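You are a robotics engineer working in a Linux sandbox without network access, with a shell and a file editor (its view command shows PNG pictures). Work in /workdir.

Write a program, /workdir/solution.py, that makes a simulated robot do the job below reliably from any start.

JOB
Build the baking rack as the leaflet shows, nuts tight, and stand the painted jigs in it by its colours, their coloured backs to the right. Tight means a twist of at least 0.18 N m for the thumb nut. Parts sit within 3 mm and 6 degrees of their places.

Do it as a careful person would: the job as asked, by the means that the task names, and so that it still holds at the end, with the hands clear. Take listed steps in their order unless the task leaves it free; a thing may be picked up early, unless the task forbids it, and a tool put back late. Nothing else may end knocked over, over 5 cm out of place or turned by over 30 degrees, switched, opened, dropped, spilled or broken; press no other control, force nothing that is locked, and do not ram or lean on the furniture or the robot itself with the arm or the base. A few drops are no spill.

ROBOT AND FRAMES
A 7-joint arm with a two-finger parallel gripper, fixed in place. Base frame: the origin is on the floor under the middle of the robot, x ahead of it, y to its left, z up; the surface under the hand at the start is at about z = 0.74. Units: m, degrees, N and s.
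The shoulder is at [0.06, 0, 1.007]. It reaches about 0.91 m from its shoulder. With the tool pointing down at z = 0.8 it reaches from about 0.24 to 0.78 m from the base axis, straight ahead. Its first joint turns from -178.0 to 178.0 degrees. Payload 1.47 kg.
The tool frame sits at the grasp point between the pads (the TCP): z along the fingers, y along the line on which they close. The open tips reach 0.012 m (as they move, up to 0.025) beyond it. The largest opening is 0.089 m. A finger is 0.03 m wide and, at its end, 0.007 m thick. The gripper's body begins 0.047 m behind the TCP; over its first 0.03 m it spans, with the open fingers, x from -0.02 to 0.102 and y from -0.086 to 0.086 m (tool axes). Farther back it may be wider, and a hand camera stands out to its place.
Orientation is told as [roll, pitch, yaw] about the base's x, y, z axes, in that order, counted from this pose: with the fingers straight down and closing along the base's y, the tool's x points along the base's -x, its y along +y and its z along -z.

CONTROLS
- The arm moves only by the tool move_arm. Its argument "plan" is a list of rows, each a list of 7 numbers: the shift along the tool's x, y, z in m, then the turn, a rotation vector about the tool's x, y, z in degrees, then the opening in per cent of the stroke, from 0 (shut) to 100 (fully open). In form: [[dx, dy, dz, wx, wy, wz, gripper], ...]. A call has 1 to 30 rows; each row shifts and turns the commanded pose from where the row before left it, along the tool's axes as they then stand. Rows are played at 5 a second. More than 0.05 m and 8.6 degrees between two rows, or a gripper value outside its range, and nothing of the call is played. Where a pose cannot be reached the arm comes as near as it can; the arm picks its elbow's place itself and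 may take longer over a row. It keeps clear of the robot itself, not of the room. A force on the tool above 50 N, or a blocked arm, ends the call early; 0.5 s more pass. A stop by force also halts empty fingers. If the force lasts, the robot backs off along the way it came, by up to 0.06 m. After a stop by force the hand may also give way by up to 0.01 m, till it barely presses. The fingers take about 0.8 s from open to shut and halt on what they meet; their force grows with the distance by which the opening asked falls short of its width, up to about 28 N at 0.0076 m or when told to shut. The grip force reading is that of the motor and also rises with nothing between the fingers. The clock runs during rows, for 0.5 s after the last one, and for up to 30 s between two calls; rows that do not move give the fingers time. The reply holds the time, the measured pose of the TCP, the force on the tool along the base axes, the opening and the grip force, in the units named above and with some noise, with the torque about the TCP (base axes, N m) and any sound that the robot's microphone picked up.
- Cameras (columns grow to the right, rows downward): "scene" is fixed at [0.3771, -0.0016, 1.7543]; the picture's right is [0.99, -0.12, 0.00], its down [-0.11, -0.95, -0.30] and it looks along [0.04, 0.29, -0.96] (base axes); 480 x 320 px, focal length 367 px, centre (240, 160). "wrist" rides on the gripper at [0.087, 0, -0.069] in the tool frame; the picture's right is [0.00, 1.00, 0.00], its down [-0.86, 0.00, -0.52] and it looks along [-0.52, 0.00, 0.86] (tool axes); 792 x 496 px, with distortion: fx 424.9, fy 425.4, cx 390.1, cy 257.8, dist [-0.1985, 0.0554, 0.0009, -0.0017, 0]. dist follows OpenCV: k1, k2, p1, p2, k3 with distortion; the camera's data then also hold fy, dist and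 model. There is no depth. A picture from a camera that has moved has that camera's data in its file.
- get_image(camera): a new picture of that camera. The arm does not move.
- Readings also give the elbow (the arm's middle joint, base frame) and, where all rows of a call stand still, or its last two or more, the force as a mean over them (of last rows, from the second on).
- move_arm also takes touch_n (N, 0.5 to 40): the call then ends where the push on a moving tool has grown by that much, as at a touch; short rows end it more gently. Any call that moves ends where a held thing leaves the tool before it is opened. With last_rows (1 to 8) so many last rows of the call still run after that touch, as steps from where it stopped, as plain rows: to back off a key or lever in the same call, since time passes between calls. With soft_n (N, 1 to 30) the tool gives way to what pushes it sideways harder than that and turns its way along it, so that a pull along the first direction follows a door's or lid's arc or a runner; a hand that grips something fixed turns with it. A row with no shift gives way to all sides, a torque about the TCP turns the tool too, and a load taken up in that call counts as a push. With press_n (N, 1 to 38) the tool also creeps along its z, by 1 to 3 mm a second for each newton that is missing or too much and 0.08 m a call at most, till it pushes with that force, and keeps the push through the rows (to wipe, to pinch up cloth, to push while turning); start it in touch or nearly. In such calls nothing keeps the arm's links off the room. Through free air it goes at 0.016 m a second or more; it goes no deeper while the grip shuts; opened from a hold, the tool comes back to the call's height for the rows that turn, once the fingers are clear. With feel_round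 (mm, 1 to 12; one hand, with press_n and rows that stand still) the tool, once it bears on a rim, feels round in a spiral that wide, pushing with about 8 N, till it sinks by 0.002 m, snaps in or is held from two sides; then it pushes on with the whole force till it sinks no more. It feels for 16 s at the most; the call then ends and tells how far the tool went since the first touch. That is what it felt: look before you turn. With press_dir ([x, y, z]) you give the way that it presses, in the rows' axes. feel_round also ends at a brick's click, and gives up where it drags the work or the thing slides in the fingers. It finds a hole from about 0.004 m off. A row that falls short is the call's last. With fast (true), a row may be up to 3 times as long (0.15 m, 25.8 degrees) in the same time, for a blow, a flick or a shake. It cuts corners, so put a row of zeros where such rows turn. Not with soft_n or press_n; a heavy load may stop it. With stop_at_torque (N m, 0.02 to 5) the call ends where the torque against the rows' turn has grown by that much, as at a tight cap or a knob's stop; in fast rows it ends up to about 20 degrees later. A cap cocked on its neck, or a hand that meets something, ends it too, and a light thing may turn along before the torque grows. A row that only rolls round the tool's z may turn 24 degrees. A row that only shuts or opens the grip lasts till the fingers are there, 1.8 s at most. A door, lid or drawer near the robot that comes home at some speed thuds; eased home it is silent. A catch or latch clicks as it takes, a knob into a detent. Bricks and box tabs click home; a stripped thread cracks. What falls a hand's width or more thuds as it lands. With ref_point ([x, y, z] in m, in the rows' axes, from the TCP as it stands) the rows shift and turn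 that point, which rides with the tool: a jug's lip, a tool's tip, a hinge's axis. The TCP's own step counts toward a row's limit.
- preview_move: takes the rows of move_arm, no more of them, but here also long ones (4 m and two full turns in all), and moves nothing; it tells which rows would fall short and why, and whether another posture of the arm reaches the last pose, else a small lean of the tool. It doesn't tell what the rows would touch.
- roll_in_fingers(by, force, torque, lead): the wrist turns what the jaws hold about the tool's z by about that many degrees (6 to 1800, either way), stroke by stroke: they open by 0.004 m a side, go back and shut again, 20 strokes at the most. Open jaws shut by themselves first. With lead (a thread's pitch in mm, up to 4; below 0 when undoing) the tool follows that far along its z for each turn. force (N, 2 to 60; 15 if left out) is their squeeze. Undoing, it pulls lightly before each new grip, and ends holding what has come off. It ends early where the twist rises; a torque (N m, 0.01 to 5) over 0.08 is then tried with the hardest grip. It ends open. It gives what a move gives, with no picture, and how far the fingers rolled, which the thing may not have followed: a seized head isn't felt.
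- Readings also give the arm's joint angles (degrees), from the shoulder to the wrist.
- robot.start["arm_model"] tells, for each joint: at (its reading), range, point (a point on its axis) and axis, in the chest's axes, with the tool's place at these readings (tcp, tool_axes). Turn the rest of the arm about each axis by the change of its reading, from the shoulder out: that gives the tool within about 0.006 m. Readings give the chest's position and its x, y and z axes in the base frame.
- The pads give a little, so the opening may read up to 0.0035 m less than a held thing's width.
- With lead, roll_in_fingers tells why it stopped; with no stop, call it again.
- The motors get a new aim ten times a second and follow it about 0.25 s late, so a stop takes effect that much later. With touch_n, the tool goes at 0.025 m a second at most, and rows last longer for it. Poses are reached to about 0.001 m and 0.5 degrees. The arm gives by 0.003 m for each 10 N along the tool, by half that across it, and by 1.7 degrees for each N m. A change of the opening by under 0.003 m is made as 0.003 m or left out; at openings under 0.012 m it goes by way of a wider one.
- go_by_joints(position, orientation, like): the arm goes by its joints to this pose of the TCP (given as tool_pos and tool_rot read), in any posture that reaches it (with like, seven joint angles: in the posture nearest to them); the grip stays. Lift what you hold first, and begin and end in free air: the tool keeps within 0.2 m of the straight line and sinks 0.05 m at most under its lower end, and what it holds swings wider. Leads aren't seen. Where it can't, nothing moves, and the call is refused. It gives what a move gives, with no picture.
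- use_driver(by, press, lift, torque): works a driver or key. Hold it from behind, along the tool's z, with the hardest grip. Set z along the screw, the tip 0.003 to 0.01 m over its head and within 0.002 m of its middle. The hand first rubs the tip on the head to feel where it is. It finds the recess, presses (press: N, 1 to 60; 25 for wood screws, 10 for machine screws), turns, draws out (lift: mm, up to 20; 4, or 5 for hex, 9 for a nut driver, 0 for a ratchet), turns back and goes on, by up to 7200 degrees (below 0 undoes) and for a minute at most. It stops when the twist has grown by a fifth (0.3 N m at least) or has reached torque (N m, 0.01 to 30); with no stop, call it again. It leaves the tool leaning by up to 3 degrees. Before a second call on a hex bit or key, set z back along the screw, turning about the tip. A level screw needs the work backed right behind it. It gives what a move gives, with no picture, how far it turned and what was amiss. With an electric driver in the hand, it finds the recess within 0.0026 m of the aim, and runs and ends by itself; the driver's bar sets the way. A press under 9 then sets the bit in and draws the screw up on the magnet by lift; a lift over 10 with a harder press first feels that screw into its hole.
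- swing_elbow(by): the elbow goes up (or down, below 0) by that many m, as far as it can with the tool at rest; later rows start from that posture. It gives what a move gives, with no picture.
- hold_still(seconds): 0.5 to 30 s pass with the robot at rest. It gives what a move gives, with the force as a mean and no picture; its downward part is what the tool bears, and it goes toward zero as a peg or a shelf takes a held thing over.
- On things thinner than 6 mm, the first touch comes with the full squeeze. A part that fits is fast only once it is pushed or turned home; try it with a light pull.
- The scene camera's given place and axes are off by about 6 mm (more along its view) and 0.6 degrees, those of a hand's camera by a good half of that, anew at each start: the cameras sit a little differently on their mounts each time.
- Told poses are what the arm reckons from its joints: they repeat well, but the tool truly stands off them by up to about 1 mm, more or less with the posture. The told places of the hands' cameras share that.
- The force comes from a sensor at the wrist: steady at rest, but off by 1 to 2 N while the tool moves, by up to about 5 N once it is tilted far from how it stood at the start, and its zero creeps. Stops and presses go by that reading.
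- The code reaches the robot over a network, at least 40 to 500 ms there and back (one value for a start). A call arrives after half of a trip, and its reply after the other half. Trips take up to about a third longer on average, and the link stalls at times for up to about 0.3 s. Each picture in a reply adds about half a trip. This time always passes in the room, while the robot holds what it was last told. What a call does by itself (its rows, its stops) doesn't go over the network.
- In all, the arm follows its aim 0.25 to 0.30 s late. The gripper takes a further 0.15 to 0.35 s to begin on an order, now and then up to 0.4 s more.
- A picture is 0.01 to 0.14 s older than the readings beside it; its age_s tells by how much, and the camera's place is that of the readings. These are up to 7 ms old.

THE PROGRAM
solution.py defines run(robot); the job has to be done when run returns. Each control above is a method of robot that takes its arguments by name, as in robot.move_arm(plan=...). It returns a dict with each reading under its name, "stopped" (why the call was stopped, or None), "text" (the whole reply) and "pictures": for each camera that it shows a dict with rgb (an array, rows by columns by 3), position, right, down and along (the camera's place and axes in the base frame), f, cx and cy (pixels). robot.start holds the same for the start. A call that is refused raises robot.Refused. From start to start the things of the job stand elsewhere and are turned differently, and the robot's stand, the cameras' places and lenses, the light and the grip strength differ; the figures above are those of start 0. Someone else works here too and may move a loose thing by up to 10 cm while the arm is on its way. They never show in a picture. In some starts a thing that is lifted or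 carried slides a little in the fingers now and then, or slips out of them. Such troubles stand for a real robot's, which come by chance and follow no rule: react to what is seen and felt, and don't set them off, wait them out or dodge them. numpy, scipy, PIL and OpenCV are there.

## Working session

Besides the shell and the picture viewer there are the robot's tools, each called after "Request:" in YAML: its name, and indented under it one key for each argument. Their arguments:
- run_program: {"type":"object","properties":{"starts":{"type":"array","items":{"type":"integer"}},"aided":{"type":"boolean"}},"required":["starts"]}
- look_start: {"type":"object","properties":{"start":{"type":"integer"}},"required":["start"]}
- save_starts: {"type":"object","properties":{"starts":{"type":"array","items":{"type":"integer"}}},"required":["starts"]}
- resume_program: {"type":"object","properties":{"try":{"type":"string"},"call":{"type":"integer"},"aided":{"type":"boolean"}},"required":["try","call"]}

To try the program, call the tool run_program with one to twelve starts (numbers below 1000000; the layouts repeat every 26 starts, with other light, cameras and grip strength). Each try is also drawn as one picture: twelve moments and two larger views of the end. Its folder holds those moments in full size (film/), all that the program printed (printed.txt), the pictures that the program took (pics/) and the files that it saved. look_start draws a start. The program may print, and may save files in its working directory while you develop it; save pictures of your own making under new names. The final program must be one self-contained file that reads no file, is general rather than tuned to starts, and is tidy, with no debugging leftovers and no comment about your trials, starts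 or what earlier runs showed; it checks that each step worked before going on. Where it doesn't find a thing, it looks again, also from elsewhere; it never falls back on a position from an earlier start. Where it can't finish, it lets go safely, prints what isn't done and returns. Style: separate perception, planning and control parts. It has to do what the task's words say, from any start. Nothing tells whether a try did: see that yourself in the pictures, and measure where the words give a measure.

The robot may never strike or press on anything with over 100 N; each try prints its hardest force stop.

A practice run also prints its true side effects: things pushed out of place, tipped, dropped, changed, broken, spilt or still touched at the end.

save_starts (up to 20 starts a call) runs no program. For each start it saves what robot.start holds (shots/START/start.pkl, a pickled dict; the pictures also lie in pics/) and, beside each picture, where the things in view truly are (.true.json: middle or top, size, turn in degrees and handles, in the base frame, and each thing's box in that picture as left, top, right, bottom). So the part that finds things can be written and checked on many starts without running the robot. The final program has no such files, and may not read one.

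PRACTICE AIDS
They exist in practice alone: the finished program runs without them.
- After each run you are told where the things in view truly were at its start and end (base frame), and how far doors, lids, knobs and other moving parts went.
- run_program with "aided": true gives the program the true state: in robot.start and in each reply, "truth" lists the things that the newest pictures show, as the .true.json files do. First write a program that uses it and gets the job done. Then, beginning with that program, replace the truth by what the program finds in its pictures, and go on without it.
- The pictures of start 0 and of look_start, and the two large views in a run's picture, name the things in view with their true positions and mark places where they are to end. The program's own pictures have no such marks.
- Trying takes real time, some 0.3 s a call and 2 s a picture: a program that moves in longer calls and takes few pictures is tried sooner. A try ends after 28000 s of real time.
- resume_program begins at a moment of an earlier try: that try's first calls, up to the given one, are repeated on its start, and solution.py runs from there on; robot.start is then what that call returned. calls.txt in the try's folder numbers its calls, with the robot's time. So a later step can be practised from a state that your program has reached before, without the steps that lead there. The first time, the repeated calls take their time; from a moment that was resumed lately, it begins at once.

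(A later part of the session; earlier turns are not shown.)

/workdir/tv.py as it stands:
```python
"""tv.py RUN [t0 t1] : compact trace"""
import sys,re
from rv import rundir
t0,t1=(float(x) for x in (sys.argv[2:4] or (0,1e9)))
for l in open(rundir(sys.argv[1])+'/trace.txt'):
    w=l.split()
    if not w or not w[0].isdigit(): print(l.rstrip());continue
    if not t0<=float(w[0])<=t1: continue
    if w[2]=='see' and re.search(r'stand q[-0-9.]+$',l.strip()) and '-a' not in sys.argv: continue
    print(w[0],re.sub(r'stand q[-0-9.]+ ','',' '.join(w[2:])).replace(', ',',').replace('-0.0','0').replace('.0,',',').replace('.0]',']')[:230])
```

```bash
cd /workdir && cat src/70_worker.py src/60_arm.py; cat dd.py scn.py
```

```text
# ======================================================================================
# Control: handling the parts
# ======================================================================================

def unmoved(part, planned, leniency):
    """Whether the part is near enough to the pose for which a move was planned."""
    turned = (turn_between(part.pose, planned) / 1.5 if part.shape is JIG
              else turn_between(part.pose, planned) * 4 if part.shape in BARS
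              else angle_between(part.pose[:3, 2], planned[:3, 2]))
    return distance(part.centre, replace(part, pose=planned).centre) < 3 * MM * leniency and turned < 8 * leniency


class Worker(Scout):
    """Carries out single moves. Each one ends with the hand empty and at the travel height."""

    NUT_TORQUE = 0.28         # N m, well over the 0.18 that counts as tight
    THREAD_PITCH = 1.0        # in millimetres
    DRAG_FORCE = 4.5
    STUD_PROBES = [(0, 0), (0, 1.8), (0, -1.8), (1.8, 0), (-1.8, 0), (1.8, 1.8), (-1.8, -1.8)]    # in millimetres
    SLOT_PROBES = [(0, across) for across in (0, 2.2, -2.2, 4.4, -4.4, 6.6, -6.6)]

    def lower(self, tool, force=5.0, slowly=0.006, via=(), step=0.002):
        """Goes to the pose, feeling for a touch and slowly at the end. Tells how far it stopped short."""
        arm = self.arm
        if distance(arm.aim[:3, 3], tool[:3, 3]) > slowly + 2 * MM:
            back = unit((arm.aim, *via)[-1][:3, 3] - tool[:3, 3])
            arm.move(*via, shifted(tool, slowly * back), step=0.015, touch_n=max(force, 6))
        else:
            arm.stopped = None
        if slowly and not arm.stopped:
            arm.move(tool, step=step, touch_n=force)
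        self.check_hold()
        short = distance(arm.tool[:3, 3], tool[:3, 3])
        return short if arm.stopped or short > 2.5 * MM else 0.0

    def check_hold(self):
        if self.held and self.arm.width < 6 * MM:
            raise Trouble(f"the {self.held.name} slipped out of the fingers")

    def approach(self, move):
        """Brings the fingers to just over the part. Gives the tool's pose as the newest pictures have it."""
        arm, scene, part, station = self.arm, self.scene, move.part, move.pick
        planned = part.pose
        if arm.opening < FULL_OPENING:
            arm.set_opening(FULL_OPENING)
        self.travel(station, self.reach())
        self.confirm(move, planned)
        arm.set_opening(station.opening)
        over = shifted(station.tool, 0.025 * way_out(station.tool) + 0.012 * Z)
        if self.lower(over, slowly=0):
            part.failed_picks.append(station.tool)
            raise Trouble(f"something is in the way of the {part.name}")
        self.confirm(move, planned)
        anchor = JIG_HEAD if part.shape is JIG else inverse(planned)[:3] @ station.tool @ (0, 0, 0.015, 1)
        shift = apply(part.pose, anchor) - apply(planned, anchor)
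        turn = rotvec(part.pose[:3, :3] @ planned[:3, :3].T)[2] * (abs(planned[2, 2]) < 0.9 or part.shape in BARS)
        swivel = pose(p=apply(planned, anchor)) @ pose(rot(Z, np.degrees(turn))) @ pose(p=-apply(planned, anchor))
        return shifted(swivel @ station.tool, shift * (1, 1, 0) + max(shift[2], 0) * Z)

    def confirm(self, move, planned):
        """Takes a picture and raises Stale if the plan no longer fits what it shows."""
        part, scene = move.part, self.scene
        changed = scene.update([self.picture()])
        hand = hand_between(move.grasp.width if move.grasp else 0, move.pick.opening)
        crowded = changed and not Terrain(scene.others(part), scene.table, scene.robot).clears(
            move.pick.tool[None], hand, -MM)[0]
        if (part not in scene.things or not unmoved(part, planned, 1 + part.doubts / 2)
                or (crowded and part.doubts < 4) or (part.quality < 0.15 and part.doubts < 2 and not part.built_in)):
            part.doubts += 1
            raise Stale(planned[:3, 3])

    def grip(self, move):
        arm, part = self.arm, move.part
        tool = self.approach(move)
        if self.lower(tool, 4, via=[shifted(tool, 0.025 * way_out(tool))]) > 3.5 * MM:
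            part.failed_picks.append(tool)
            raise Trouble(f"the fingers met something beside the {part.name}")
        arm.set_opening(0)
        if abs(arm.width - move.grasp.width) > (5 if part.shape is JIG else 3.5) * MM:
            part.failed_picks.append(tool)
            if arm.width < 6 * MM and len(part.failed_picks) > 1:
                self.scene.things.remove(part)
            arm.set_opening(move.pick.opening)
            raise Trouble(f"the fingers missed the {part.name}")
        part.doubts, part.failed_picks = 0, part.failed_picks[-1:]
        off = (inverse(tool) @ arm.tool)[:3, 3] * (1, 0, 1)
        return move.grasp.carried @ pose(p=off)

    def let_go(self, opening):
        arm = self.arm
        arm.set_opening(opening)
        if self.held:
            self.held.pose, self.held.views = arm.tool @ inverse(self.hold), []
        self.held = None
        arm.move(shifted(arm.aim, 0.03 * way_out(arm.aim)), step=0.008)
        self.rise()

    def carry_out(self, move):
        if isinstance(move, Transfer):
            self.transfer(move)
        elif isinstance(move, Tightening):
            self.grip(move)
            self.tighten(move.part, move.goal.pose)
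            self.let_go(self.arm.opening)
            self.look_at(move.part.centre, span=0.17)
        elif isinstance(move, Roll):
            self.roll(move)
        elif move.grasp:
            self.pull(move)
        else:
            self.drag(move)

    # ---- sliding

    def drag(self, move):
        arm, part = self.arm, move.part
        tool = self.approach(move)
        arm.rest(3)
        press = {"press_n": max(1.0, self.DRAG_FORCE + arm.force[2]), "press_dir": (-arm.tool[2, :3]).tolist()}
        part.handled += 0.25
        if not self.lower(shifted(tool, -6 * MM * Z), 2, 0.014) or arm.tool[2, 3] > tool[2, 3] + 7 * MM:
            part.failed_picks.append(tool)
            raise Trouble(f"the fingers did not come to bear on the {part.name}")
        arm.rest(4, **press)
        before, shift = part.centre, move.end[:3, 3] - move.pick.tool[:3, 3]
        arm.move(shifted(arm.aim, shift), step=0.004, **press)
        part.pose, part.views = shifted(part.pose, (arm.tool[:3, 3] - tool[:3, 3]) * (1, 1, 0)), []
        self.rise()
        self.look_at(part.centre)
        if distance(part.centre, before) < 0.4 * np.linalg.norm(shift):
            part.failed_picks.append(tool)

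    def pull(self, move):
        arm, stand = self.arm, self.scene.stand
        stand.handled += 1
        self.grip(move)
        start = arm.tool
        arm.move(move.end, step=0.003, touch_n=20)
        self.scene.move_large(stand, level(arm.tool @ inverse(start) @ stand.pose, stand.pose[2, 3]))
        self.let_go(move.pick.opening)
        self.look_at(stand.centre, span=0.3)

    def roll(self, move):
        arm, bar = self.arm, move.part
        self.grip(move)
        rolling = arm.tool @ inverse(move.rolling[0]) @ move.rolling
        arm.move(*rolling[1:], step=0.003, touch_n=15)
        arm.set_opening(move.pick.opening)
        arm.move(arm.aim @ pose(p=-Roll.RETREAT * Z), step=0.002)
        self.rise()
        self.scene.things.remove(bar)
        self.look_at(bar.centre, 3, 0.27)

    # ---- carrying

    def transfer(self, move):
        arm, part = self.arm, move.part
        self.hold = self.grip(move)
        self.held = part
        part.handled += 1
        arm.move(shifted(arm.aim, 0.03 * Z), step=0.005, touch_n=12)
        self.check_hold()
        if arm.stopped:
            part.failed_picks.append(move.pick.tool)
            self.let_go(move.pick.opening)
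            raise Trouble(f"the {part.name} is caught on something")
        part.idle_runs = 0
        self.rise()
        self.look_at_held()
        if not self.deliver(move.grasp.width, [move.goal], move.choices):
            print(f"the {part.name} would not go into its place")
            self.recover()
            raise Stale(move.goal.pose[:3, 3])
        self.look_at(part.centre, span=0.17)

    def look_at_held(self):
        self.check_hold()
        view = self.picture()
        self.hold, self.held.quality = find_hold(view, self.held.shape, self.hold)
        self.held.pose = view.tool @ inverse(self.hold)
        self.scene.update([view], self.held)

    def deliver(self, width, *choices):
        """Takes the held part to the best goal that the first workable choice offers and leaves it.
        Tells whether that worked."""
        part, refusals = self.held, 0
        choices += ([replace(goal, offset=shifted(goal.offset, 3 * MM * Z)) for goal in choices[-1] if not goal.base],)
        for _ in range(4):
            planner = Planner(self.arm.kinematics, part, self.scene.others(part), self.scene.table)
            grasp = Grasp(self.hold, width)
            placings = (planner.placing(grasp, goals) for goals in choices)
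            goal, station = next(filter(None, placings), (None, None))
            if goal is None or refusals > (0 if part.shape is JIG and goal.base else 1):
                break
            try:
                self.travel(station, planner.reach)
            except NoWay:
                continue
            self.check_hold()
            if not self.lower(shifted(station.tool, (goal.depth + 0.014) * Z), slowly=0):
                self.look_at_held()
                tool = goal.pose @ self.hold
                if distance(tool[:3, 3], station.tool[:3, 3]) < 5 * MM and turn_between(tool, station.tool) < 10:
                    if self.seat(goal, tool):
                        self.leave_at(goal, station.opening)
                        return True
                    refusals += 1
            self.rise()
            self.look_at_held()
        return False

    def leave_at(self, goal, opening):
        part = self.held
        if goal.final and part.shape is NUT:
            self.tighten(part, goal.pose)
        self.let_go(max(opening, self.arm.opening))
        if goal.base:
            part.pose = goal.pose @ goal.settling

    def seat(self, goal, tool):
        """Lowers the held part to its goal. Tells whether it may be let go."""
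        if goal.base is None:
            return self.lower(shifted(tool, -MM * Z), 3) < 8 * MM
        if self.held.shape is JIG:
            return self.into_slot(goal, tool)
        if self.held.shape is NUT:
            return any(self.probe(goal, tool, spot, THREAD_START - 3 * MM, (THREAD_START + goal.depth) / 2, 2.5)
                       for spot in self.STUD_PROBES)
        return self.onto_studs(goal, tool)

    @staticmethod
    def over(goal, tool, spot, height):
        return shifted(tool, goal.pose[:3, :3] @ (spot[0] * MM, spot[1] * MM, 0) * (1, 1, 0) + height * Z)

    def probe(self, goal, tool, spot, lowest, entered, force):
        """Feels for the way in at a spot beside the aim. Tells whether the part came lower than `entered`."""
        arm, clear = self.arm, self.over(goal, tool, spot, goal.depth + 3 * MM)
        arm.move(shifted(arm.aim, (clear[2, 3] - arm.aim[2, 3]) * Z), clear, step=0.005, touch_n=8)
        self.lower(self.over(goal, tool, spot, lowest), force, goal.depth + 3 * MM, step=0.0012)
        return arm.tool[2, 3] - tool[2, 3] < entered

    def into_slot(self, goal, tool):
        """Feels across a slot for its mouth and, where the hook begins to go in, pushes it home."""
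        spots, sidesteps = list(self.SLOT_PROBES), 2
        while spots:
            spot = spots.pop(0)
            if self.probe(goal, tool, spot, goal.depth - 10 * MM, goal.depth - 2.5 * MM, 3.5):
                if self.lower(self.over(goal, tool, spot, 6 * MM), 7, goal.depth) < 3 * MM:
                    self.lower(self.over(goal, tool, spot, 0), 4, goal.depth)
                    return True
                if spot[0] == 0 and sidesteps:
                    spots, sidesteps = [(3.5, spot[1]), (-3.5, spot[1]), *spots], sidesteps - 1
        return False

    def onto_studs(self, goal, tool):
        """Lowers a spacer or a bar over its studs, and feels round wherever it hangs."""
        arm = self.arm
        down = {"press_n": 5, "press_dir": (-tool[2, :3]).tolist()}
        arm.move(shifted(tool, (goal.depth + 4 * MM) * Z), step=0.005, touch_n=5)
        for height in (goal.depth - 7 * MM, min(goal.depth - 7 * MM, 0.5 * MM)):
            if self.lower(shifted(arm.aim, (tool[2, 3] + height - arm.aim[2, 3]) * Z), 5, 0.012) > 2.5 * MM:
                arm.rest(3, **down)
                if arm.tool[2, 3] - tool[2, 3] > max(height + MM, 3 * MM):
                    arm.rest(3, feel_round=3, **down)
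                self.check_hold()
            if arm.tool[2, 3] - tool[2, 3] > goal.depth - 4.5 * MM:
                return False
            if arm.tool[2, 3] - tool[2, 3] < 2 * MM:
                break
        return True

    def tighten(self, nut, seat):
        """Runs the nut down its stud until it takes the torque. The hand is round the nut."""
        arm = self.arm
        square = pose(axes_from(-Z, arm.tool[:3, 0]), (*seat[:2, 3], arm.tool[2, 3]))
        if distance(square[:3, 3], arm.tool[:3, 3]) > 2.5 * MM or turn_between(square, arm.tool) > 2.5:
            arm.set_opening((NUT_WIDTH + 9) * MM)
            arm.move(square, step=0.002)
            arm.set_opening(0)
        arm.rest(3, press_n=4)
        self.held = None
        for _ in range(4):
            arm.call("roll_in_fingers", by=1080, force=15, torque=self.NUT_TORQUE, lead=self.THREAD_PITCH)
            arm.opening = arm.width
            if arm.stopped or arm.tool[2, 3] < square[2, 3] - THREAD_START - 2.5 * MM:
                break
        nut.tight = "torque asked for" in (arm.stopped or "")
        nut.pose, nut.views, nut.idle_runs = seat, [], nut.idle_runs + (not nut.tight)

    def recover(self):
        """After a mishap: sets down what the hand holds, clears off and looks at what is where."""
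        arm, scene = self.arm, self.scene
        spot = np.append(arm.tool[:2, 3], scene.table)
        if self.held and arm.width > 6 * MM:
            part = self.held
            self.rise()
            self.held.pose = arm.tool @ inverse(self.hold)
            planner = Planner(arm.kinematics, part, scene.others(part), scene.table)
            if not self.deliver(round(arm.width, 3), table_goals(scene, planner)):
                self.lower(shifted(arm.aim, (scene.table - self.hand().lowest(arm.aim)) * Z), 3)
                self.let_go(arm.width + 9 * MM)
            spot = part.centre
        elif self.held:
            scene.things.remove(self.held)
            self.held = None
        self.rise()
        self.look_at(spot, 3, 0.25)
# ======================================================================================
# Control: the arm
# ======================================================================================

class Trouble(Exception):
    """Something did not go as it was planned."""


class NoWay(Trouble):
    """The arm cannot go where it was to go."""


class Stale(Exception):
    """A picture shows that the things near a spot are not where the plan took them to be."""

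    def __init__(self, spot):
        super().__init__()
        self.spot = spot


class Arm:
    """Moves the tool to poses in the base frame and keeps the newest readings."""

    def __init__(self, robot):
        self.robot = robot
        self.kinematics = Kinematics(robot.start)
        self.opening = FULL_OPENING               # as it was last asked for
        self.note(robot.start)
        self.aim = self.tool                      # the commanded pose, from which rows go on

    def note(self, reading):
        self.reading = reading
        self.tool = told_tool_pose(reading)
        self.posture = np.array(reading["joint angles"])
        self.width = reading["width"]
        self.force = np.array(reading["contact_force"])
        self.stopped = reading.get("stopped")

    def call(self, control, **arguments):
        try:
            self.note(getattr(self.robot, control)(**arguments))
        except self.robot.Refused as refusal:
            raise NoWay(f"the robot refused a move ({refusal})") from refusal
        self.aim = self.tool

    def play(self, rows, **options):
        grip = float(np.clip(100 * self.opening / FULL_OPENING, 0, 100))
        for first in range(0, len(rows), 30):
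            self.call("move_arm", plan=[[*map(float, row), grip] for row in rows[first:first + 30]],
                      **options)
            if self.stopped:
                break

    def move(self, *targets, step=0.025, **options):
        """Goes straight from target to target, `step` at most in a row."""
        rows, here = [], self.aim
        for target in targets:
            count = int(max(distance(here[:3, 3], target[:3, 3]) / step, turn_between(here, target) / 6)) + 1
            start = here
            for k in range(count):
                there = blend(start, target, (k + 1) / count)
                change = inverse(here) @ there
                rows.append([*change[:3, 3], *np.degrees(rotvec(change[:3, :3]))])
                here = there
        self.play(rows, **options)
        if not self.stopped and not {"press_n", "soft_n"} & set(options):
            self.aim = here

    def rest(self, count=2, **options):
        self.move(*[self.aim] * count, **options)

    def set_opening(self, opening):
        self.opening = opening
        self.rest(1)

    def swing(self, posture, tool):
        angles = Rotation.from_matrix(tool[:3, :3] @ TOOL_DOWN).as_euler("xyz", degrees=True)
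        self.call("go_by_joints", position=tool[:3, 3].tolist(), orientation=angles.tolist(),
                  like=posture.tolist())
        if not self.stopped:
            self.aim = tool
from scn import *
def diag(r,n=-1,k=0):
    R,sc,st=load(r,n);js=[t for t in sc.all(JIG) if t.centre[2]<.76];p=max(js,key=lambda t:t.quality) if k==0 else js[k-1]
    for t in js:
        if t is not p and distance(t.centre,p.centre)<.02: sc.things.remove(t)
    P=st.planner(p);pr,c,e=P.presses();ov=P.reach.overstretch(pr)<.02;cl=P.terrain.clears(pr,hand_between(0,0));u=ov&cl
    print(r,n,'grasps',len(P.grasps),'presses',len(pr),'reach',ov.sum(),'clear',cl.sum(),'both',u.sum(),'stations',sum(bool(P.reach.station(t,hand_between(0,0))) for t in pr[u][:30]))
    im=top(sc,p.centre,.19,name=r)
    if u.any():
        sm=np.vstack([pr[u][::u.sum()//12+1],pr[::7]]);sl=SlideMap(p,P.terrain,sc.on_table,functools.partial(P.workable,sm));ends=sl.ends(1500);print('  ends',len(ends),'start hits',sl.hits.flat[sl.start],'reached',np.isfinite(sl.efforts).sum())
        if len(ends):
            here,*there=P.awkwardness(np.array([np.eye(4),*map(sl.motion,ends)]));print('  awk here %.1f best %.1f'%(here,min(there)),'tot %.1f'%min(there+sl.efforts[ends]))
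            A=sc.stand.pose[:3,:3]*(1 if sc.stand.pose[0,0]>0 else [-1,-1,1])
            for nd,a in sorted(zip(ends,there),key=lambda x:-x[1]):
                q=((sl.shift(nd)@A)[:2]*[1,-1]+.19)/.0006;cv2.circle(im,tuple(q.astype(int).tolist()),4,(0,int(255*max(0,1-a/10)),int(255*min(1,a/10))),-1)
    t0=time.time();m=st.aside(P,99);print('  move',OP.desc(m),'%.1fs'%(time.time()-t0), mmv((m.end-m.pick.tool)[:3,3]@sc.stand.pose[:3,:3]) if isinstance(m,Slide) else '');return im
if __name__=='__main__': sheet([diag(*a.split(':')[:1],*map(int,a.split(':')[1:])) for a in sys.argv[1:]],2)
"""scene of a run at picture n, for planning offline"""
from replay import *
import offplan as OP
def load(r,n=-1):
    R=Run(r);n%=len(R.log);lay=int(R.d.split('start')[1])%26;sc=Scene(R.cam,np.array([.06,0,1.007]));sc.table=R.log[n]['table'];sc.things=R.things(n);sc.stand=sc.all(STAND)[0]
    f=f'/tmp/lab/map_{r}.pkl'
    if os.path.exists(f): m=PlanMap.__new__(PlanMap);m.origin,m.values=pickle.load(open(f,'rb'));sc.table_map=m
    else: sc.map_table([cview(R,k) for k in groups(R)[0]]);pickle.dump((sc.table_map.origin,sc.table_map.values),open(f,'wb'))
    kin=Kinematics(pickle.load(open(f'/workdir/shots/{lay}/start.pkl','rb')));steps=leaflet_steps()
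    for p in itertools.chain(*steps):
        for t in sc.things:
            if t.built_in and t.shape is p.shape and misfit(t,p,sc.stand)<1: p.part=t
    return R,sc,Strategy(kin,sc,steps)
def top(sc,c,h=.15,px=.0006,name='',marks=()):
    T=Terrain(sc.things,sc.table,np.array([.06,0,1]));s=np.arange(-h,h,px);A=sc.stand.pose[:3,:3]*(1 if sc.stand.pose[0,0]>0 else [-1,-1,1]);P=c+np.dstack([*np.meshgrid(s,-s),np.zeros((len(s),)*2)])@A.T
    z=T.height_at(P)-sc.table;im=cv2.applyColorMap(np.uint8(np.clip(z/.09,0,1)*255),cv2.COLORMAP_JET);im[z<.001]=200;im[(z<.001)&~sc.on_table(P)]=150;im[(z<.001)&(sc.table_map.at(P)<0)]=90
    q=lambda p:tuple(int(v) for v in(((p-c)@A)[:2]*[1,-1]+h)/px)
    cv2.arrowedLine(im,q(c+.08*unit((np.array([.06,0,0])-c)*[1,1,0])),q(c+.12*unit((np.array([.06,0,0])-c)*[1,1,0])),(0,0,0),2);cv2.putText(im,name+' r%.0f'%(distance(c[:2],(.06,0))*1e3),(5,20),0,.6,(255,255,255),2)
    for a,b in marks: cv2.arrowedLine(im,q(a),q(b),(255,0,255),2)
    return im
```

```bash
cd /workdir && time python dd.py 26_221 26_222 26_780024 && cat src/50_reach.py | sed -n 1,200p
```

```text
26_221 -1 grasps 0 presses 648 reach 48 clear 1 both 0 stations 0
  move None 0.1s 
26_222 -1 grasps 0 presses 648 reach 592 clear 0 both 0 stations 0
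  move None 0.1s 
26_780024 -1 grasps 42 presses 648 reach 82 clear 273 both 17 stations 17
  ends 1500 start hits 0 reached 7676
  awk here 11.4 best 1.5 tot 5.9
  move drag27,0/13.7 4.4s [-8.2, -25.6, 0.0]
# ======================================================================================
# Planning: where the arm can be
# ======================================================================================

FULL_OPENING = 0.0888
WRIST_SETBACK, WRIST_OFFSET = 0.247, 0.076        # of the wrist: behind the TCP, and from the tool's axis
EASY_REACH = 0.688                                # from the shoulder, for a hand that points straight down


class Kinematics:
    """The arm's joints, from the model that the robot gives. All methods take many postures."""

    FREE = [0, 1, 3, 4, 5, 6]                     # the third joint is chosen, not solved for

    def __init__(self, start):
        model = start["arm_model"]
        chest = pose(np.array(start["chest axes"]).T, start["chest position"])
        self.home, self.limits = np.array(model["at"]), np.array(model["range"])
        self.points = apply(chest, model["point"])
        self.axes = unit(model["axis"]) @ chest[:3, :3].T
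        self.tool = chest @ pose(axes_from(model["tool_axes"][2], model["tool_axes"][0]), model["tcp"])
        self.shoulder = self.points[1]
        self.known_postures = {}
        self.refused = []                         # postures that the arm did not get to
        self.span = distance(self.points[1], self.points[3]) + distance(self.points[3], self.points[5])

    def forward(self, postures):
        """The tool's poses, and a point on each joint's axis and its direction."""
        angles = np.radians(postures - self.home)[..., None, None]
        skews = np.cross(np.eye(3), self.axes[:, None])
        steps = np.tile(np.eye(4), (len(postures), 7, 1, 1))
        steps[..., :3, :3] += np.sin(angles) * skews + (1 - np.cos(angles)) * (skews @ skews)
        steps[..., :3, 3] = self.points - (steps[..., :3, :3] @ self.points[..., None])[..., 0]
        for k in range(1, 7):
            steps[:, k] = steps[:, k - 1] @ steps[:, k]
        points = (steps[..., :3, :3] @ self.points[..., None])[..., 0] + steps[..., :3, 3]
        return steps[:, 6] @ self.tool, points, (steps[..., :3, :3] @ self.axes[..., None])[..., 0]

    def solve(self, target, seeds, rounds=22):
        """The postures near the seeds that put the tool on the target, and which of them do."""
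        postures = np.array(seeds, float)
        for _ in range(rounds):
            tools, points, axes = self.forward(postures)
            turn = target[:3, :3] @ tools[:, :3, :3].transpose(0, 2, 1)
            angle = np.arccos(np.clip((np.einsum("nii->n", turn) - 1) / 2, -1, 1))
            turn = unit((turn - turn.transpose(0, 2, 1))[:, (2, 0, 1), (1, 2, 0)]) * angle[:, None]
            error = np.hstack([target[:3, 3] - tools[:, :3, 3], 0.25 * turn])
            slopes = np.dstack([np.cross(axes, tools[:, None, :3, 3] - points), 0.25 * axes])[:, self.FREE]
            if np.abs(error).max() < 0.02 * MM:
                break
            step = np.linalg.solve(slopes @ slopes.transpose(0, 2, 1) + 1e-4 * np.eye(6),
                                   slopes @ error[..., None])[..., 0]
            step *= np.minimum(1, 0.5 / (np.abs(step).max(axis=1, keepdims=True) + 1e-9))
            postures[:, self.FREE] += np.degrees(step)
            postures = (postures + 180) % 360 - 180
        valid = (np.linalg.norm(error, axis=1) < 0.5 * MM) & (self.slack(postures).min(axis=1) > 3)
        return postures, valid

    def slack(self, postures):
        return np.minimum(postures - self.limits[:, 0], self.limits[:, 1] - postures)

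    def tool_at(self, posture):
        return self.forward(posture[None])[0][0]

    def postures_near(self, target):
        """As `postures`, but for any target close to this one."""
        key = (*np.round(target[:3, :3] * 8).ravel(), *np.round(target[:3, 3] / 0.025))
        if key not in self.known_postures:
            self.known_postures[key] = self.postures(target)[:4]
        return self.known_postures[key]

    def postures(self, target, swivels=(0, 30, -30, 60, -60)):
        """Postures that reach the target, each with a cost, the easiest first."""
        if distance(apply(target, -WRIST_SETBACK * Z), self.shoulder) > self.span + WRIST_OFFSET:
            return []
        bearing = heading(target[:3, 3] - self.shoulder)
        seeds = [(bearing - swivel / 2, 15, swivel, 95, roll, bend, spin)
                 for swivel in swivels
                 for roll, bend in ((0, 70), (80, 60), (-80, 60), (0, -30)) for spin in (-90, 90)]
        postures, valid = self.solve(target, seeds)
        postures = postures[valid][np.unique(np.round(postures[valid] / 3), axis=0, return_index=True)[1]]
        costs = ((postures[:, 2] / 60) ** 2 + (postures[:, 4] / 90) ** 2 + (postures[:, 6] / 200) ** 2
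                 + (np.maximum(0, 1 - self.slack(postures) / 25) ** 2).sum(axis=1) * 3
                 + np.maximum(0, 1 - postures[:, 3] / 45) * 3 + np.maximum(0, postures[:, 3] - 148) / 12
                 + (postures[:, 1] < -60) * 2)
        return [(costs[k], postures[k]) for k in np.argsort(costs)]

    def undersides(self, postures):
        """Points on the underside of the links beyond the upper arm."""
        _, points, axes = self.forward(postures)
        elbow, wrist = points[:, 3], points[:, 5]
        balls = [elbow + share * (wrist - elbow) for share in (0, 0.2, 0.4)]
        balls += [wrist - back * axes[:, 4] for back in (0.05, 0.1, 0.16, 0.22)]
        balls += [wrist + side * axes[:, 5] for side in (-0.025, 0.025)]
        ball = np.vstack([circle(60, 0, count=10), circle(44, -44, count=8), [(0, 0, -62)]]) * MM
        return (np.stack(balls, axis=1)[:, :, None] + ball).reshape(-1, 3)


def block_points(blocks, spacing):
    """Points all over blocks that are given by their x, y and z ranges in millimetres."""
    points = []
    for ranges in np.reshape(blocks, (-1, 3, 2)):
        steps = [np.linspace(low, high, int(abs(high - low) / spacing) + 2) for low, high in ranges]
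        grid = np.stack(np.meshgrid(*steps), axis=-1).reshape(-1, 3)
        points.append(grid[(grid[..., None] == ranges).any(axis=(1, 2))] * MM)
    return np.vstack(points)


@dataclass
class Hand:
    """Points on the hand, in the tool's frame: close together on the fingers, fewer on the rest."""
    corners: np.ndarray
    fingers: np.ndarray
    rest: np.ndarray

    def holding(self, points):
        return Hand(self.corners, self.fingers, np.vstack([self.rest, thinned(points, 8 * MM)]))

    def lowest(self, tool):
        return min(apply(tool, points)[:, 2].min() for points in (self.corners, self.rest))


@functools.lru_cache(64)
def hand_between(narrow, wide, margin=0):
    """The hand with its fingers anywhere between two openings, `margin` millimetres stouter."""
    inner, outer = narrow / 2 / MM, wide / 2 / MM + margin
    tip, root = fingertip(narrow) / MM, fingertip(wide) / MM
    rest = [(-23, 23, -52, 52, -80, -36), (-38, 38, -52, 52, -150, -72),                 # body
            (-57, -30, -19, 19, -112, -73), (-43, 43, -43, 43, -292, -145),
            (76, 112, -22, 22, -94, -56), (32, 92, -19, 19, -125, -87),                  # camera
            (-18, 18, -outer - 45, outer + 45, -90, root - 53)]                          # linkage
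    pads, fingers = [], []
    for side in (1, -1):
        pads.append((-15 - margin, 15 + margin, side * inner, side * (outer + 7.6), root - 38, tip))
        fingers += [(-11 - margin, 11 + margin, side * (inner + 7), side * (outer + 13), root - 38, root - 14),
                    (-19 - margin, 19 + margin, side * (inner + 2), side * (outer + 25), root - 56, root - 35)]
    return Hand(block_points(pads + fingers, 100),
                np.vstack([block_points(pads, 3.5), block_points(fingers, 6)]), block_points(rest, 14))


ROBOT_FOOT = Shape("robot's foot").block(75, 75, 300, 330, 0).finish(8)


class Terrain:
    """The height of all things, seen from above. What is clear of it can be reached from above."""

    def __init__(self, things, table, robot):
        foot = Thing(ROBOT_FOOT, pose(p=(*robot[:2], table)))
        points = np.vstack([thing.skin for thing in [*things, foot]])
        self.origin = points[:, :2].min(axis=0) - 12 * MM
        self.size = ((points[:, :2].max(axis=0) - self.origin) / MM + 12).astype(np.int32)   # in millimetres
        heights = np.full(self.size.prod(), table, np.float32)
        np.maximum.at(heights, self.cells(points), points[:, 2].astype(np.float32))
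        self.fine, self.coarse = (
            cv2.dilate(heights.reshape(self.size[::-1]), cv2.getStructuringElement(cv2.MORPH_ELLIPSE, size))
            .ravel() for size in ((4, 4), (15, 15)))

    def cells(self, points):
        column, row = (np.clip((points[..., k] - self.origin[k]) / MM, 0, self.size[k] - 1).astype(np.int32)
                       for k in (0, 1))
        return row * self.size[0] + column

    def height_at(self, points):
        return self.fine[self.cells(points)]

    def gaps(self, poses, points, heights):
        """For each pose, the least height of the points over the terrain."""
        placed = points @ poses[:, :3, :3].transpose(0, 2, 1) + poses[:, None, :3, 3]
        return (placed[..., 2] - heights[self.cells(placed)]).min(axis=1, initial=1)

    def clears(self, tools, hand, gap=0.0):
        """For each pose of the tool, whether the hand is clear of everything."""
        left = np.arange(len(tools))
        for points, heights, least in ((hand.corners, self.fine, 0), (hand.rest, self.coarse, 3 * MM),
                                       (hand.fingers, self.fine, 0)):
            left = left[self.gaps(tools[left], points, heights) > least + gap]
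        return np.isin(np.arange(len(tools)), left)


TRAVEL_HEIGHT = 0.145         # over the table, of the lowest point of the hand and of what it holds


@dataclass
class Station:
    """A pose of the tool, and a free pose above it with the posture for that."""
    tool: np.ndarray
    above: np.ndarray
    posture: np.ndarray
    cost: float
    opening: float = 0.0


class Reach:
    """Finds postures and routes among a fixed set of things."""

    def __init__(self, kinematics, things, table):
        self.kinematics, self.table = kinematics, table
        self.terrain = Terrain(things, table, kinematics.shoulder)

    def links_clear(self, postures):
real	0m11.344s
user	0m11.284s
sys	0m0.405s
```

View /workdir/v/a.png

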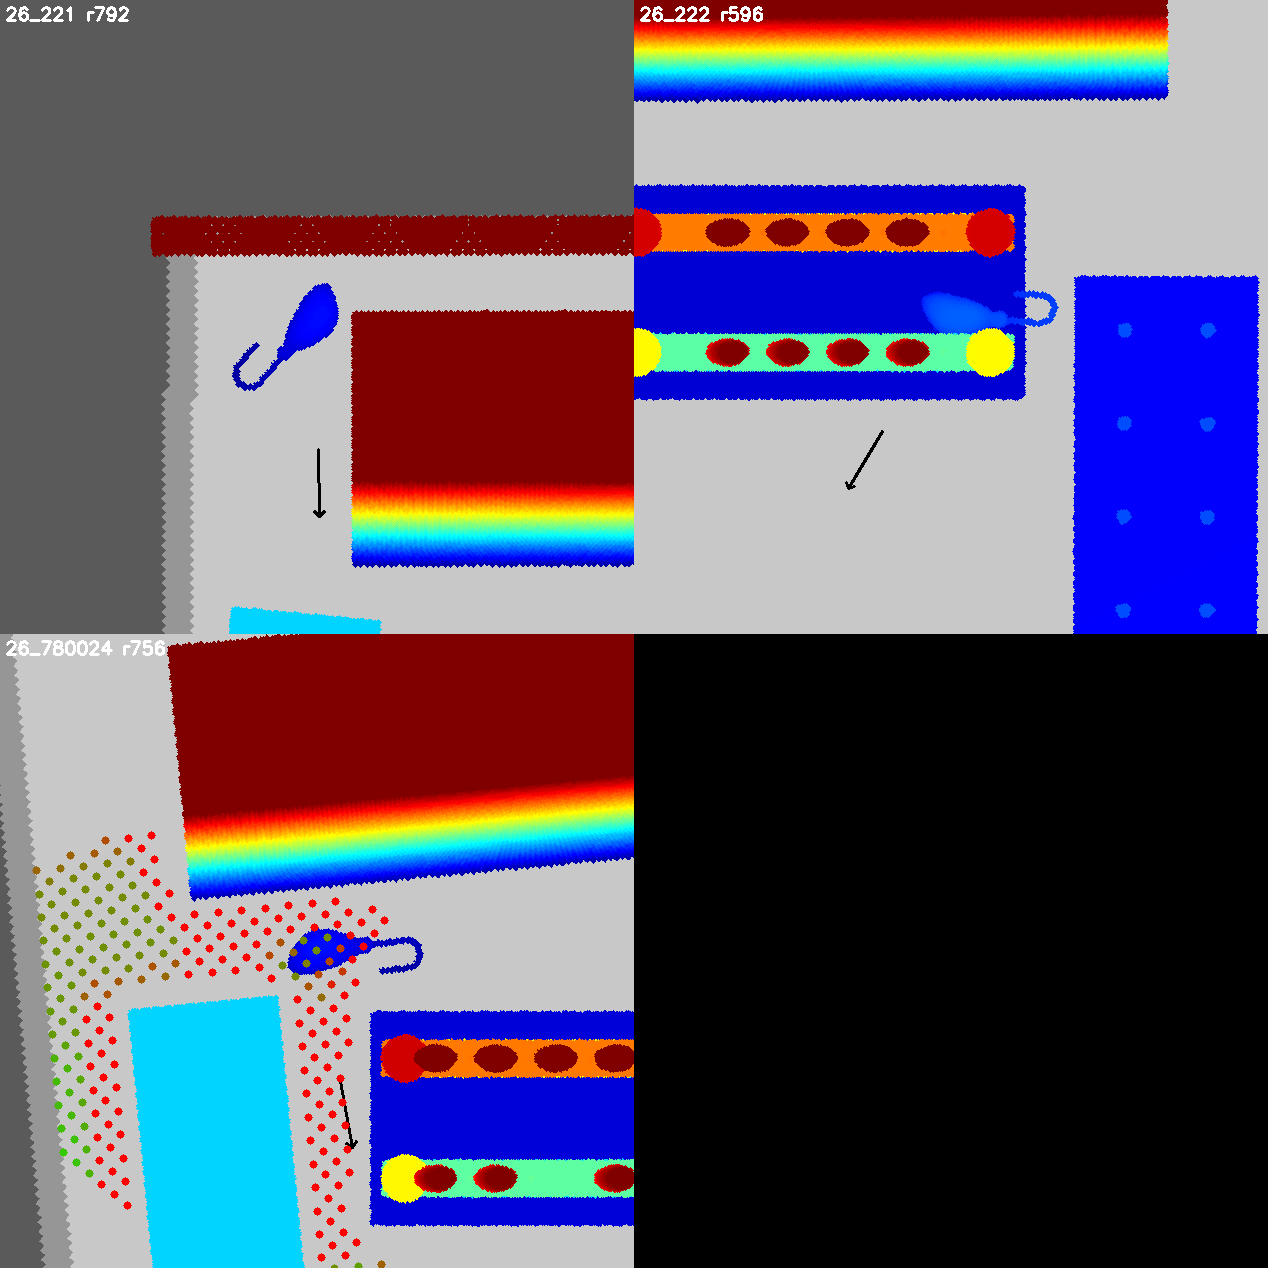

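```bash
cd /workdir && cat tb.sh; grep -n -i "drag\|MOVE\|no move" runs/026_start780024/trace.txt | tail -40 | cut -c1-220; cat dev.py | head -80
```

```text
# tb.sh RUN t0 t1 : brief trace
python tv.py $1 ${2:-0} ${3:-99999} | grep -E "PLAN|!!|result|PRINT|seat False|feel|SEARCH|stop|LAYOUT|END|roll" | grep -v "PRINT.*stopped on" | sed -E 's/ pad\[.*//; s/; the commanded pose is now the measured one//; s/stopped in row [0-9]+: //' | cut -c1-${W:-140}
258:1883 180 PLAN 3 front jig 3 :: green jig@[-293.6, 26.5, 5.5] up-0.01 q0.74 drag58/10.8
261:1910 180     lower short 5.9 [0.1, 0.1, 0.8] drag
285:2046 200 PLAN 2 front jig 3 :: bronze jig@[-296.4, 98.2, 5.3] up-0.00 q0.71 drag58/12.1
288:2069 201     lower short 4.9 [0.3, 0.1, 1.0] drag
312:2201 219 PLAN 1 front jig 3 :: pink jig@[-233.5, 92.0, 5.5] up-0.00 q0.16 drag40/14.3
315:2224 220     lower short 5.3 [0.2, 0.4, 1.6] drag
317:2238 226 PLAN 1 front jig 3 :: pink jig@[-270.7, 75.8, 6.7] up0.01 q0.53 drag92/15.7
320:2261 227     lower short 4.8 [-0.5, 0.1, 1.1] drag
322:2278 233 PLAN 1 front jig 3 :: pink jig@[-182.0, 93.9, 5.6] up0.01 q0.66 drag16/14.3
325:2301 234     lower short 6.2 [0.0, 0.0, 1.5] drag
327:2314 240 PLAN 1 front jig 3 :: pink jig@[-166.4, 85.2, 5.5] up0.00 q0.81 drag5/14.7
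330:2335 241     lower short 5.5 [0.1, -0.2, 1.4] drag
332:2347 246 PLAN 1 front jig 3 :: pink jig@[-166.6, 85.9, 5.5] up0.01 q0.76 drag5/15.4
335:2369 247     lower short 4.8 [0.0, -0.2, 1.5] drag
337:2382 253 PLAN 1 front jig 3 :: pink jig@[-167.7, 87.3, 5.6] up0.01 q0.81 drag5/15.4
340:2404 254     lower short 5.1 [-0.1, -0.3, 1.3] drag
344:2454 269 PLAN 1 front jig 3 :: pink jig@[-168.9, 88.1, 5.8] up0.01 q0.82 drag10/16.2
347:2479 271     lower short 5.9 [-0.1, 0.4, 1.0] drag
351:2533 286 PLAN 1 front jig 3 :: pink jig@[-160.4, 99.9, 5.6] up-0.01 q0.76 drag27/17.8
354:2557 287   !! drag Trouble the fingers did not come to bear on the pink jig
359:2614 300 PLAN 1 front jig 3 :: pink jig@[-160.3, 91.2, 5.9] up-0.00 q0.78 drag10/17.5
362:2637 301     lower short 5.8 [0.0, 0.3, 1.1] drag
366:2684 314 PLAN 1 front jig 3 :: pink jig@[-167.4, 69.0, 6.5] up-0.07 q0.59 drag14/19.0
369:2706 315     lower short 6.2 [-0.3, 0.4, 0.5] drag
373:2758 328 PLAN 1 front jig 3 :: pink jig@[-168.7, 82.4, 5.8] up0.01 q0.70 drag10/18.1
376:2780 329     lower short 5.2 [-0.2, 0.6, 1.3] drag
380:2833 342 PLAN 1 front jig 3 :: pink jig@[-161.5, 89.5, 5.9] up-0.00 q0.80 drag16/19.4
383:2853 343     lower short 4.8 [-0.1, 0.3, 1.1] drag
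388:2904 354 PRINT no move was found for: front jig 3 (pink)
394:3000 375 PLAN 1 front jig 3 :: pink jig@[-154.1, 107.2, 6.0] up-0.02 q0.65 drag10/19.9
397:3022 376     lower short 5.7 [0.8, 0.9, 1.6] drag
402:3076 390 PRINT no move was found for: front jig 3 (pink)
409:3183 423 PRINT no move was found for: front jig 3 (pink)
416:3277 447 PRINT no move was found for: front jig 3 (pink)
423:3373 471 PRINT no move was found for: front jig 3 (pink)
431:3492 506 PRINT no move was found for: front jig 3 (pink)
import os,pickle,time,traceback,sys,json
cv2.setNumThreads(1)
_C=open('moves.txt','w',buffering=1);_J=open('joints.txt','w',buffering=1);_T=open('trace.txt','w',buffering=1);_LOG=[];_W=[None];_c0=time.process_time()
def tr(*a):
    w=_W[0];print('%4.0f %3.0f'%(w.arm.reading['t'] if w else 0,time.process_time()-_c0),*a,file=_T)
def mmv(v): return (np.asarray(v)*1e3).round(1).tolist()
def tilt(T): return round(np.degrees(np.arccos(-T[2,2]*.9999)))
def desc(p):
    if p is None: return 'None'
    n=f'{p.part.name}@{mmv(apply(inverse(_W[0].scene.stand.pose),p.part.centre))} up{p.part.pose[2,2]:.2f} q{p.part.quality:.2f} '
    if isinstance(p,Slide): return n+f"{'pull' if p.grasp else 'drag'}{distance(p.end[:3,3],p.pick.tool[:3,3])*1e3:.0f}/{p.cost:.1f}"
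    if isinstance(p,Tightening): return n+'tighten'
    if isinstance(p,Roll): return n+'roll/%.1f'%p.cost
    return n+f"{'F' if p.goal.final else p.goal.base.shape.name[0].upper() if p.goal.base else 'T'}{tilt(p.pick.tool)}>{tilt(p.place.tool)}/{p.cost:.1f} {p.grasp.family[:2]} pad{PAD_POINTS[p.grasp.family[2]].tolist()} open{(p.pick.opening-p.grasp.width)*1e3:.0f}"
def wrap(cls,name,after):
    f=getattr(cls,name)
    def g(self,*a,**k):
        try: r=f(self,*a,**k)
        except (Trouble,Stale) as e:
            if not getattr(e,'seen',0): e.seen=1;tr('  !!',name,type(e).__name__,e)
            raise
        after(self,r,*a,**k);return r
    setattr(cls,name,g)
def snap(w): return [(t.name,t.pose.copy(),t.built_in,t is w.held,t.quality,id(t)) for t in w.scene.things]
def _pic(w,v):
    v.n=len(_LOG);_LOG.append(dict(t=w.arm.reading['t'],told=v.told,tool=v.tool,width=w.arm.width,corr=w.camera.correction,before=snap(w),hold=w.hold if w.held else None,truth=_TR[0],caller=sys._getframe(2).f_code.co_name,table=w.scene.table,posture=w.arm.posture))
wrap(Scout,'picture',_pic)
_up=Scene.update
def _update(sc,views,held=None):
    old={t:t.centre.copy() for t in sc.things};r=_up(sc,views,held);w=_W[0]
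    msg=[f'-{t.name}' for t in old if t not in sc.things]+[f'+{t.name}{mmv(apply(inverse(sc.stand.pose),t.centre))}q{t.quality:.2f}' for t in sc.things if t not in old]+[f'~{t.name}{mmv(t.centre-old[t])}q{t.quality:.2f}' for t in sc.things if t in old and distance(t.centre,old[t])>1.2e-3]
    tr('    see',[v.n for v in views][::max(1,len(views)-1)],'stand q%.2f'%sc.stand.quality,*msg)
    for v in views: _LOG[v.n]['after']=snap(w)
    if len(views)>1: pickle.dump(_LOG,open('log.pkl','wb'))
    return r
Scene.update=_update
_fh=find_hold
def find_hold(view,shape,hold):
    h,q=_fh(view,shape,hold);A,B=inverse(hold),inverse(h);c=JIG_HEAD if shape is JIG else np.zeros(3)
    tr('    hold',view.n,mmv(apply(B,c)-apply(A,c)),np.degrees(rotvec(B[:3,:3]@A[:3,:3].T)).round(1).tolist(),'q%.2f'%q)
    return h,q
wrap(Strategy,'next_move',lambda s,r,pl:tr('PLAN',len(pl),pl[0].name.split(' (')[0],'::',desc(r)))
wrap(Worker,'lower',lambda s,r,*a,**k:r and tr('    lower short',round(r*1e3,1),s.arm.force.round(1).tolist(),sys._getframe(2).f_code.co_name))
wrap(Worker,'grip',lambda s,r,m:tr('  grip w%.1f f%.0f'%(s.arm.width*1e3,s.arm.reading['grasp_force'])))
wrap(Worker,'seat',lambda s,r,g,t:tr('  seat',r,mmv(s.arm.tool[:3,3]-t[:3,3]),s.arm.force.round(1).tolist()))
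wrap(Worker,'transfer',lambda s,r,m:m.goal.final and tr('  result',mmv(apply(inverse(s.scene.stand.pose),m.part.centre)),'q%.2f'%m.part.quality,'misfit %.2f'%min(misfit(m.part,p,s.scene.stand) for st in leaflet_steps() for p in st if p.shape is m.part.shape)))
for n in('approach','travel','recover','drag','pull','deliver'): wrap(Worker,n,lambda *a,**k:0)
_call=Arm.call
def _c(a,control,**k):
    z=a.tool[2,3];q0=a.posture
    if a.reading['t']>_CAP[0]: raise TimeoutError
    try: _call(a,control,**k)
    except Trouble as e:
        if control=='go_by_joints': print('NO',q0.round().tolist(),np.round(k['like']).tolist(),str(e)[25:60],file=_J)
        raise
    print('%.1f'%a.reading['t'],control,len(k.get('plan',())),{x:y for x,y in k.items() if x in('touch_n','press_n','feel_round','soft_n')},mmv(np.sum(k['plan'],0)[:3]) if 'plan' in k else '',mmv(a.tool[:3,3]),a.force.round(1).tolist(),'w%.1f'%(a.width*1e3),(a.stopped or '')[:60],'|',a.reading['text'].split('t:')[0][:150].replace('\n',' ') if not a.stopped else '',file=_C)
    if control=='go_by_joints': print('OK',q0.round().tolist(),np.round(k['like']).tolist(),a.posture.round().tolist(),file=_J)
    if control=='roll_in_fingers': tr('    roll',a.reading.get('fingers rolled'),'dz%.1f'%((a.tool[2,3]-z)*1e3),a.stopped)
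    elif 'feel_round' in k: tr('    feel dz%.1f'%((a.tool[2,3]-z)*1e3),a.stopped)
    elif a.stopped and 'touch_n' not in k: tr('    stop',control,a.stopped)
Arm.call=_c
wrap(Job,'search',lambda s,r:tr('SEARCH lost',s.scene.lost))
wrap(Scout,'first_survey',lambda s,r:tr('SURVEY',mmv(s.camera.correction[:3,3]),np.degrees(rotvec(s.camera.correction[:3,:3])).round(2),'table %.1f'%(s.scene.table*1e3),'missing',s.scene.missing(),[(t.name,round(float(t.quality),2)) for t in s.scene.things if t.shape not in SMALL_PARTS]))
_TR=[None];_CAP=[3500];_print=print
def print(*a,**k):
    if 'file' in k: return _print(*a,**k)
    tr('PRINT',*a)
def run(robot):
    _gi=robot.get_image
    def gi(**k):
        r=_gi(**k);_TR[0]=r.get('truth');return r
    robot.get_image=gi
    job=Job(robot);_W[0]=job.worker
    try:
        try: job.do()
        except Trouble as e: print('Giving up',e)
        job.leave()
    except TimeoutError: _print('TIME')
    except Exception: tr(traceback.format_exc());_print(traceback.format_exc()[-300:])
    pickle.dump(_LOG,open('log.pkl','wb'));tr('END');_print('cpu %.0f pics %d undone %d'%(time.process_time()-_c0,len(_LOG),sum(not p.part for st in job.steps for p in st)))
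```

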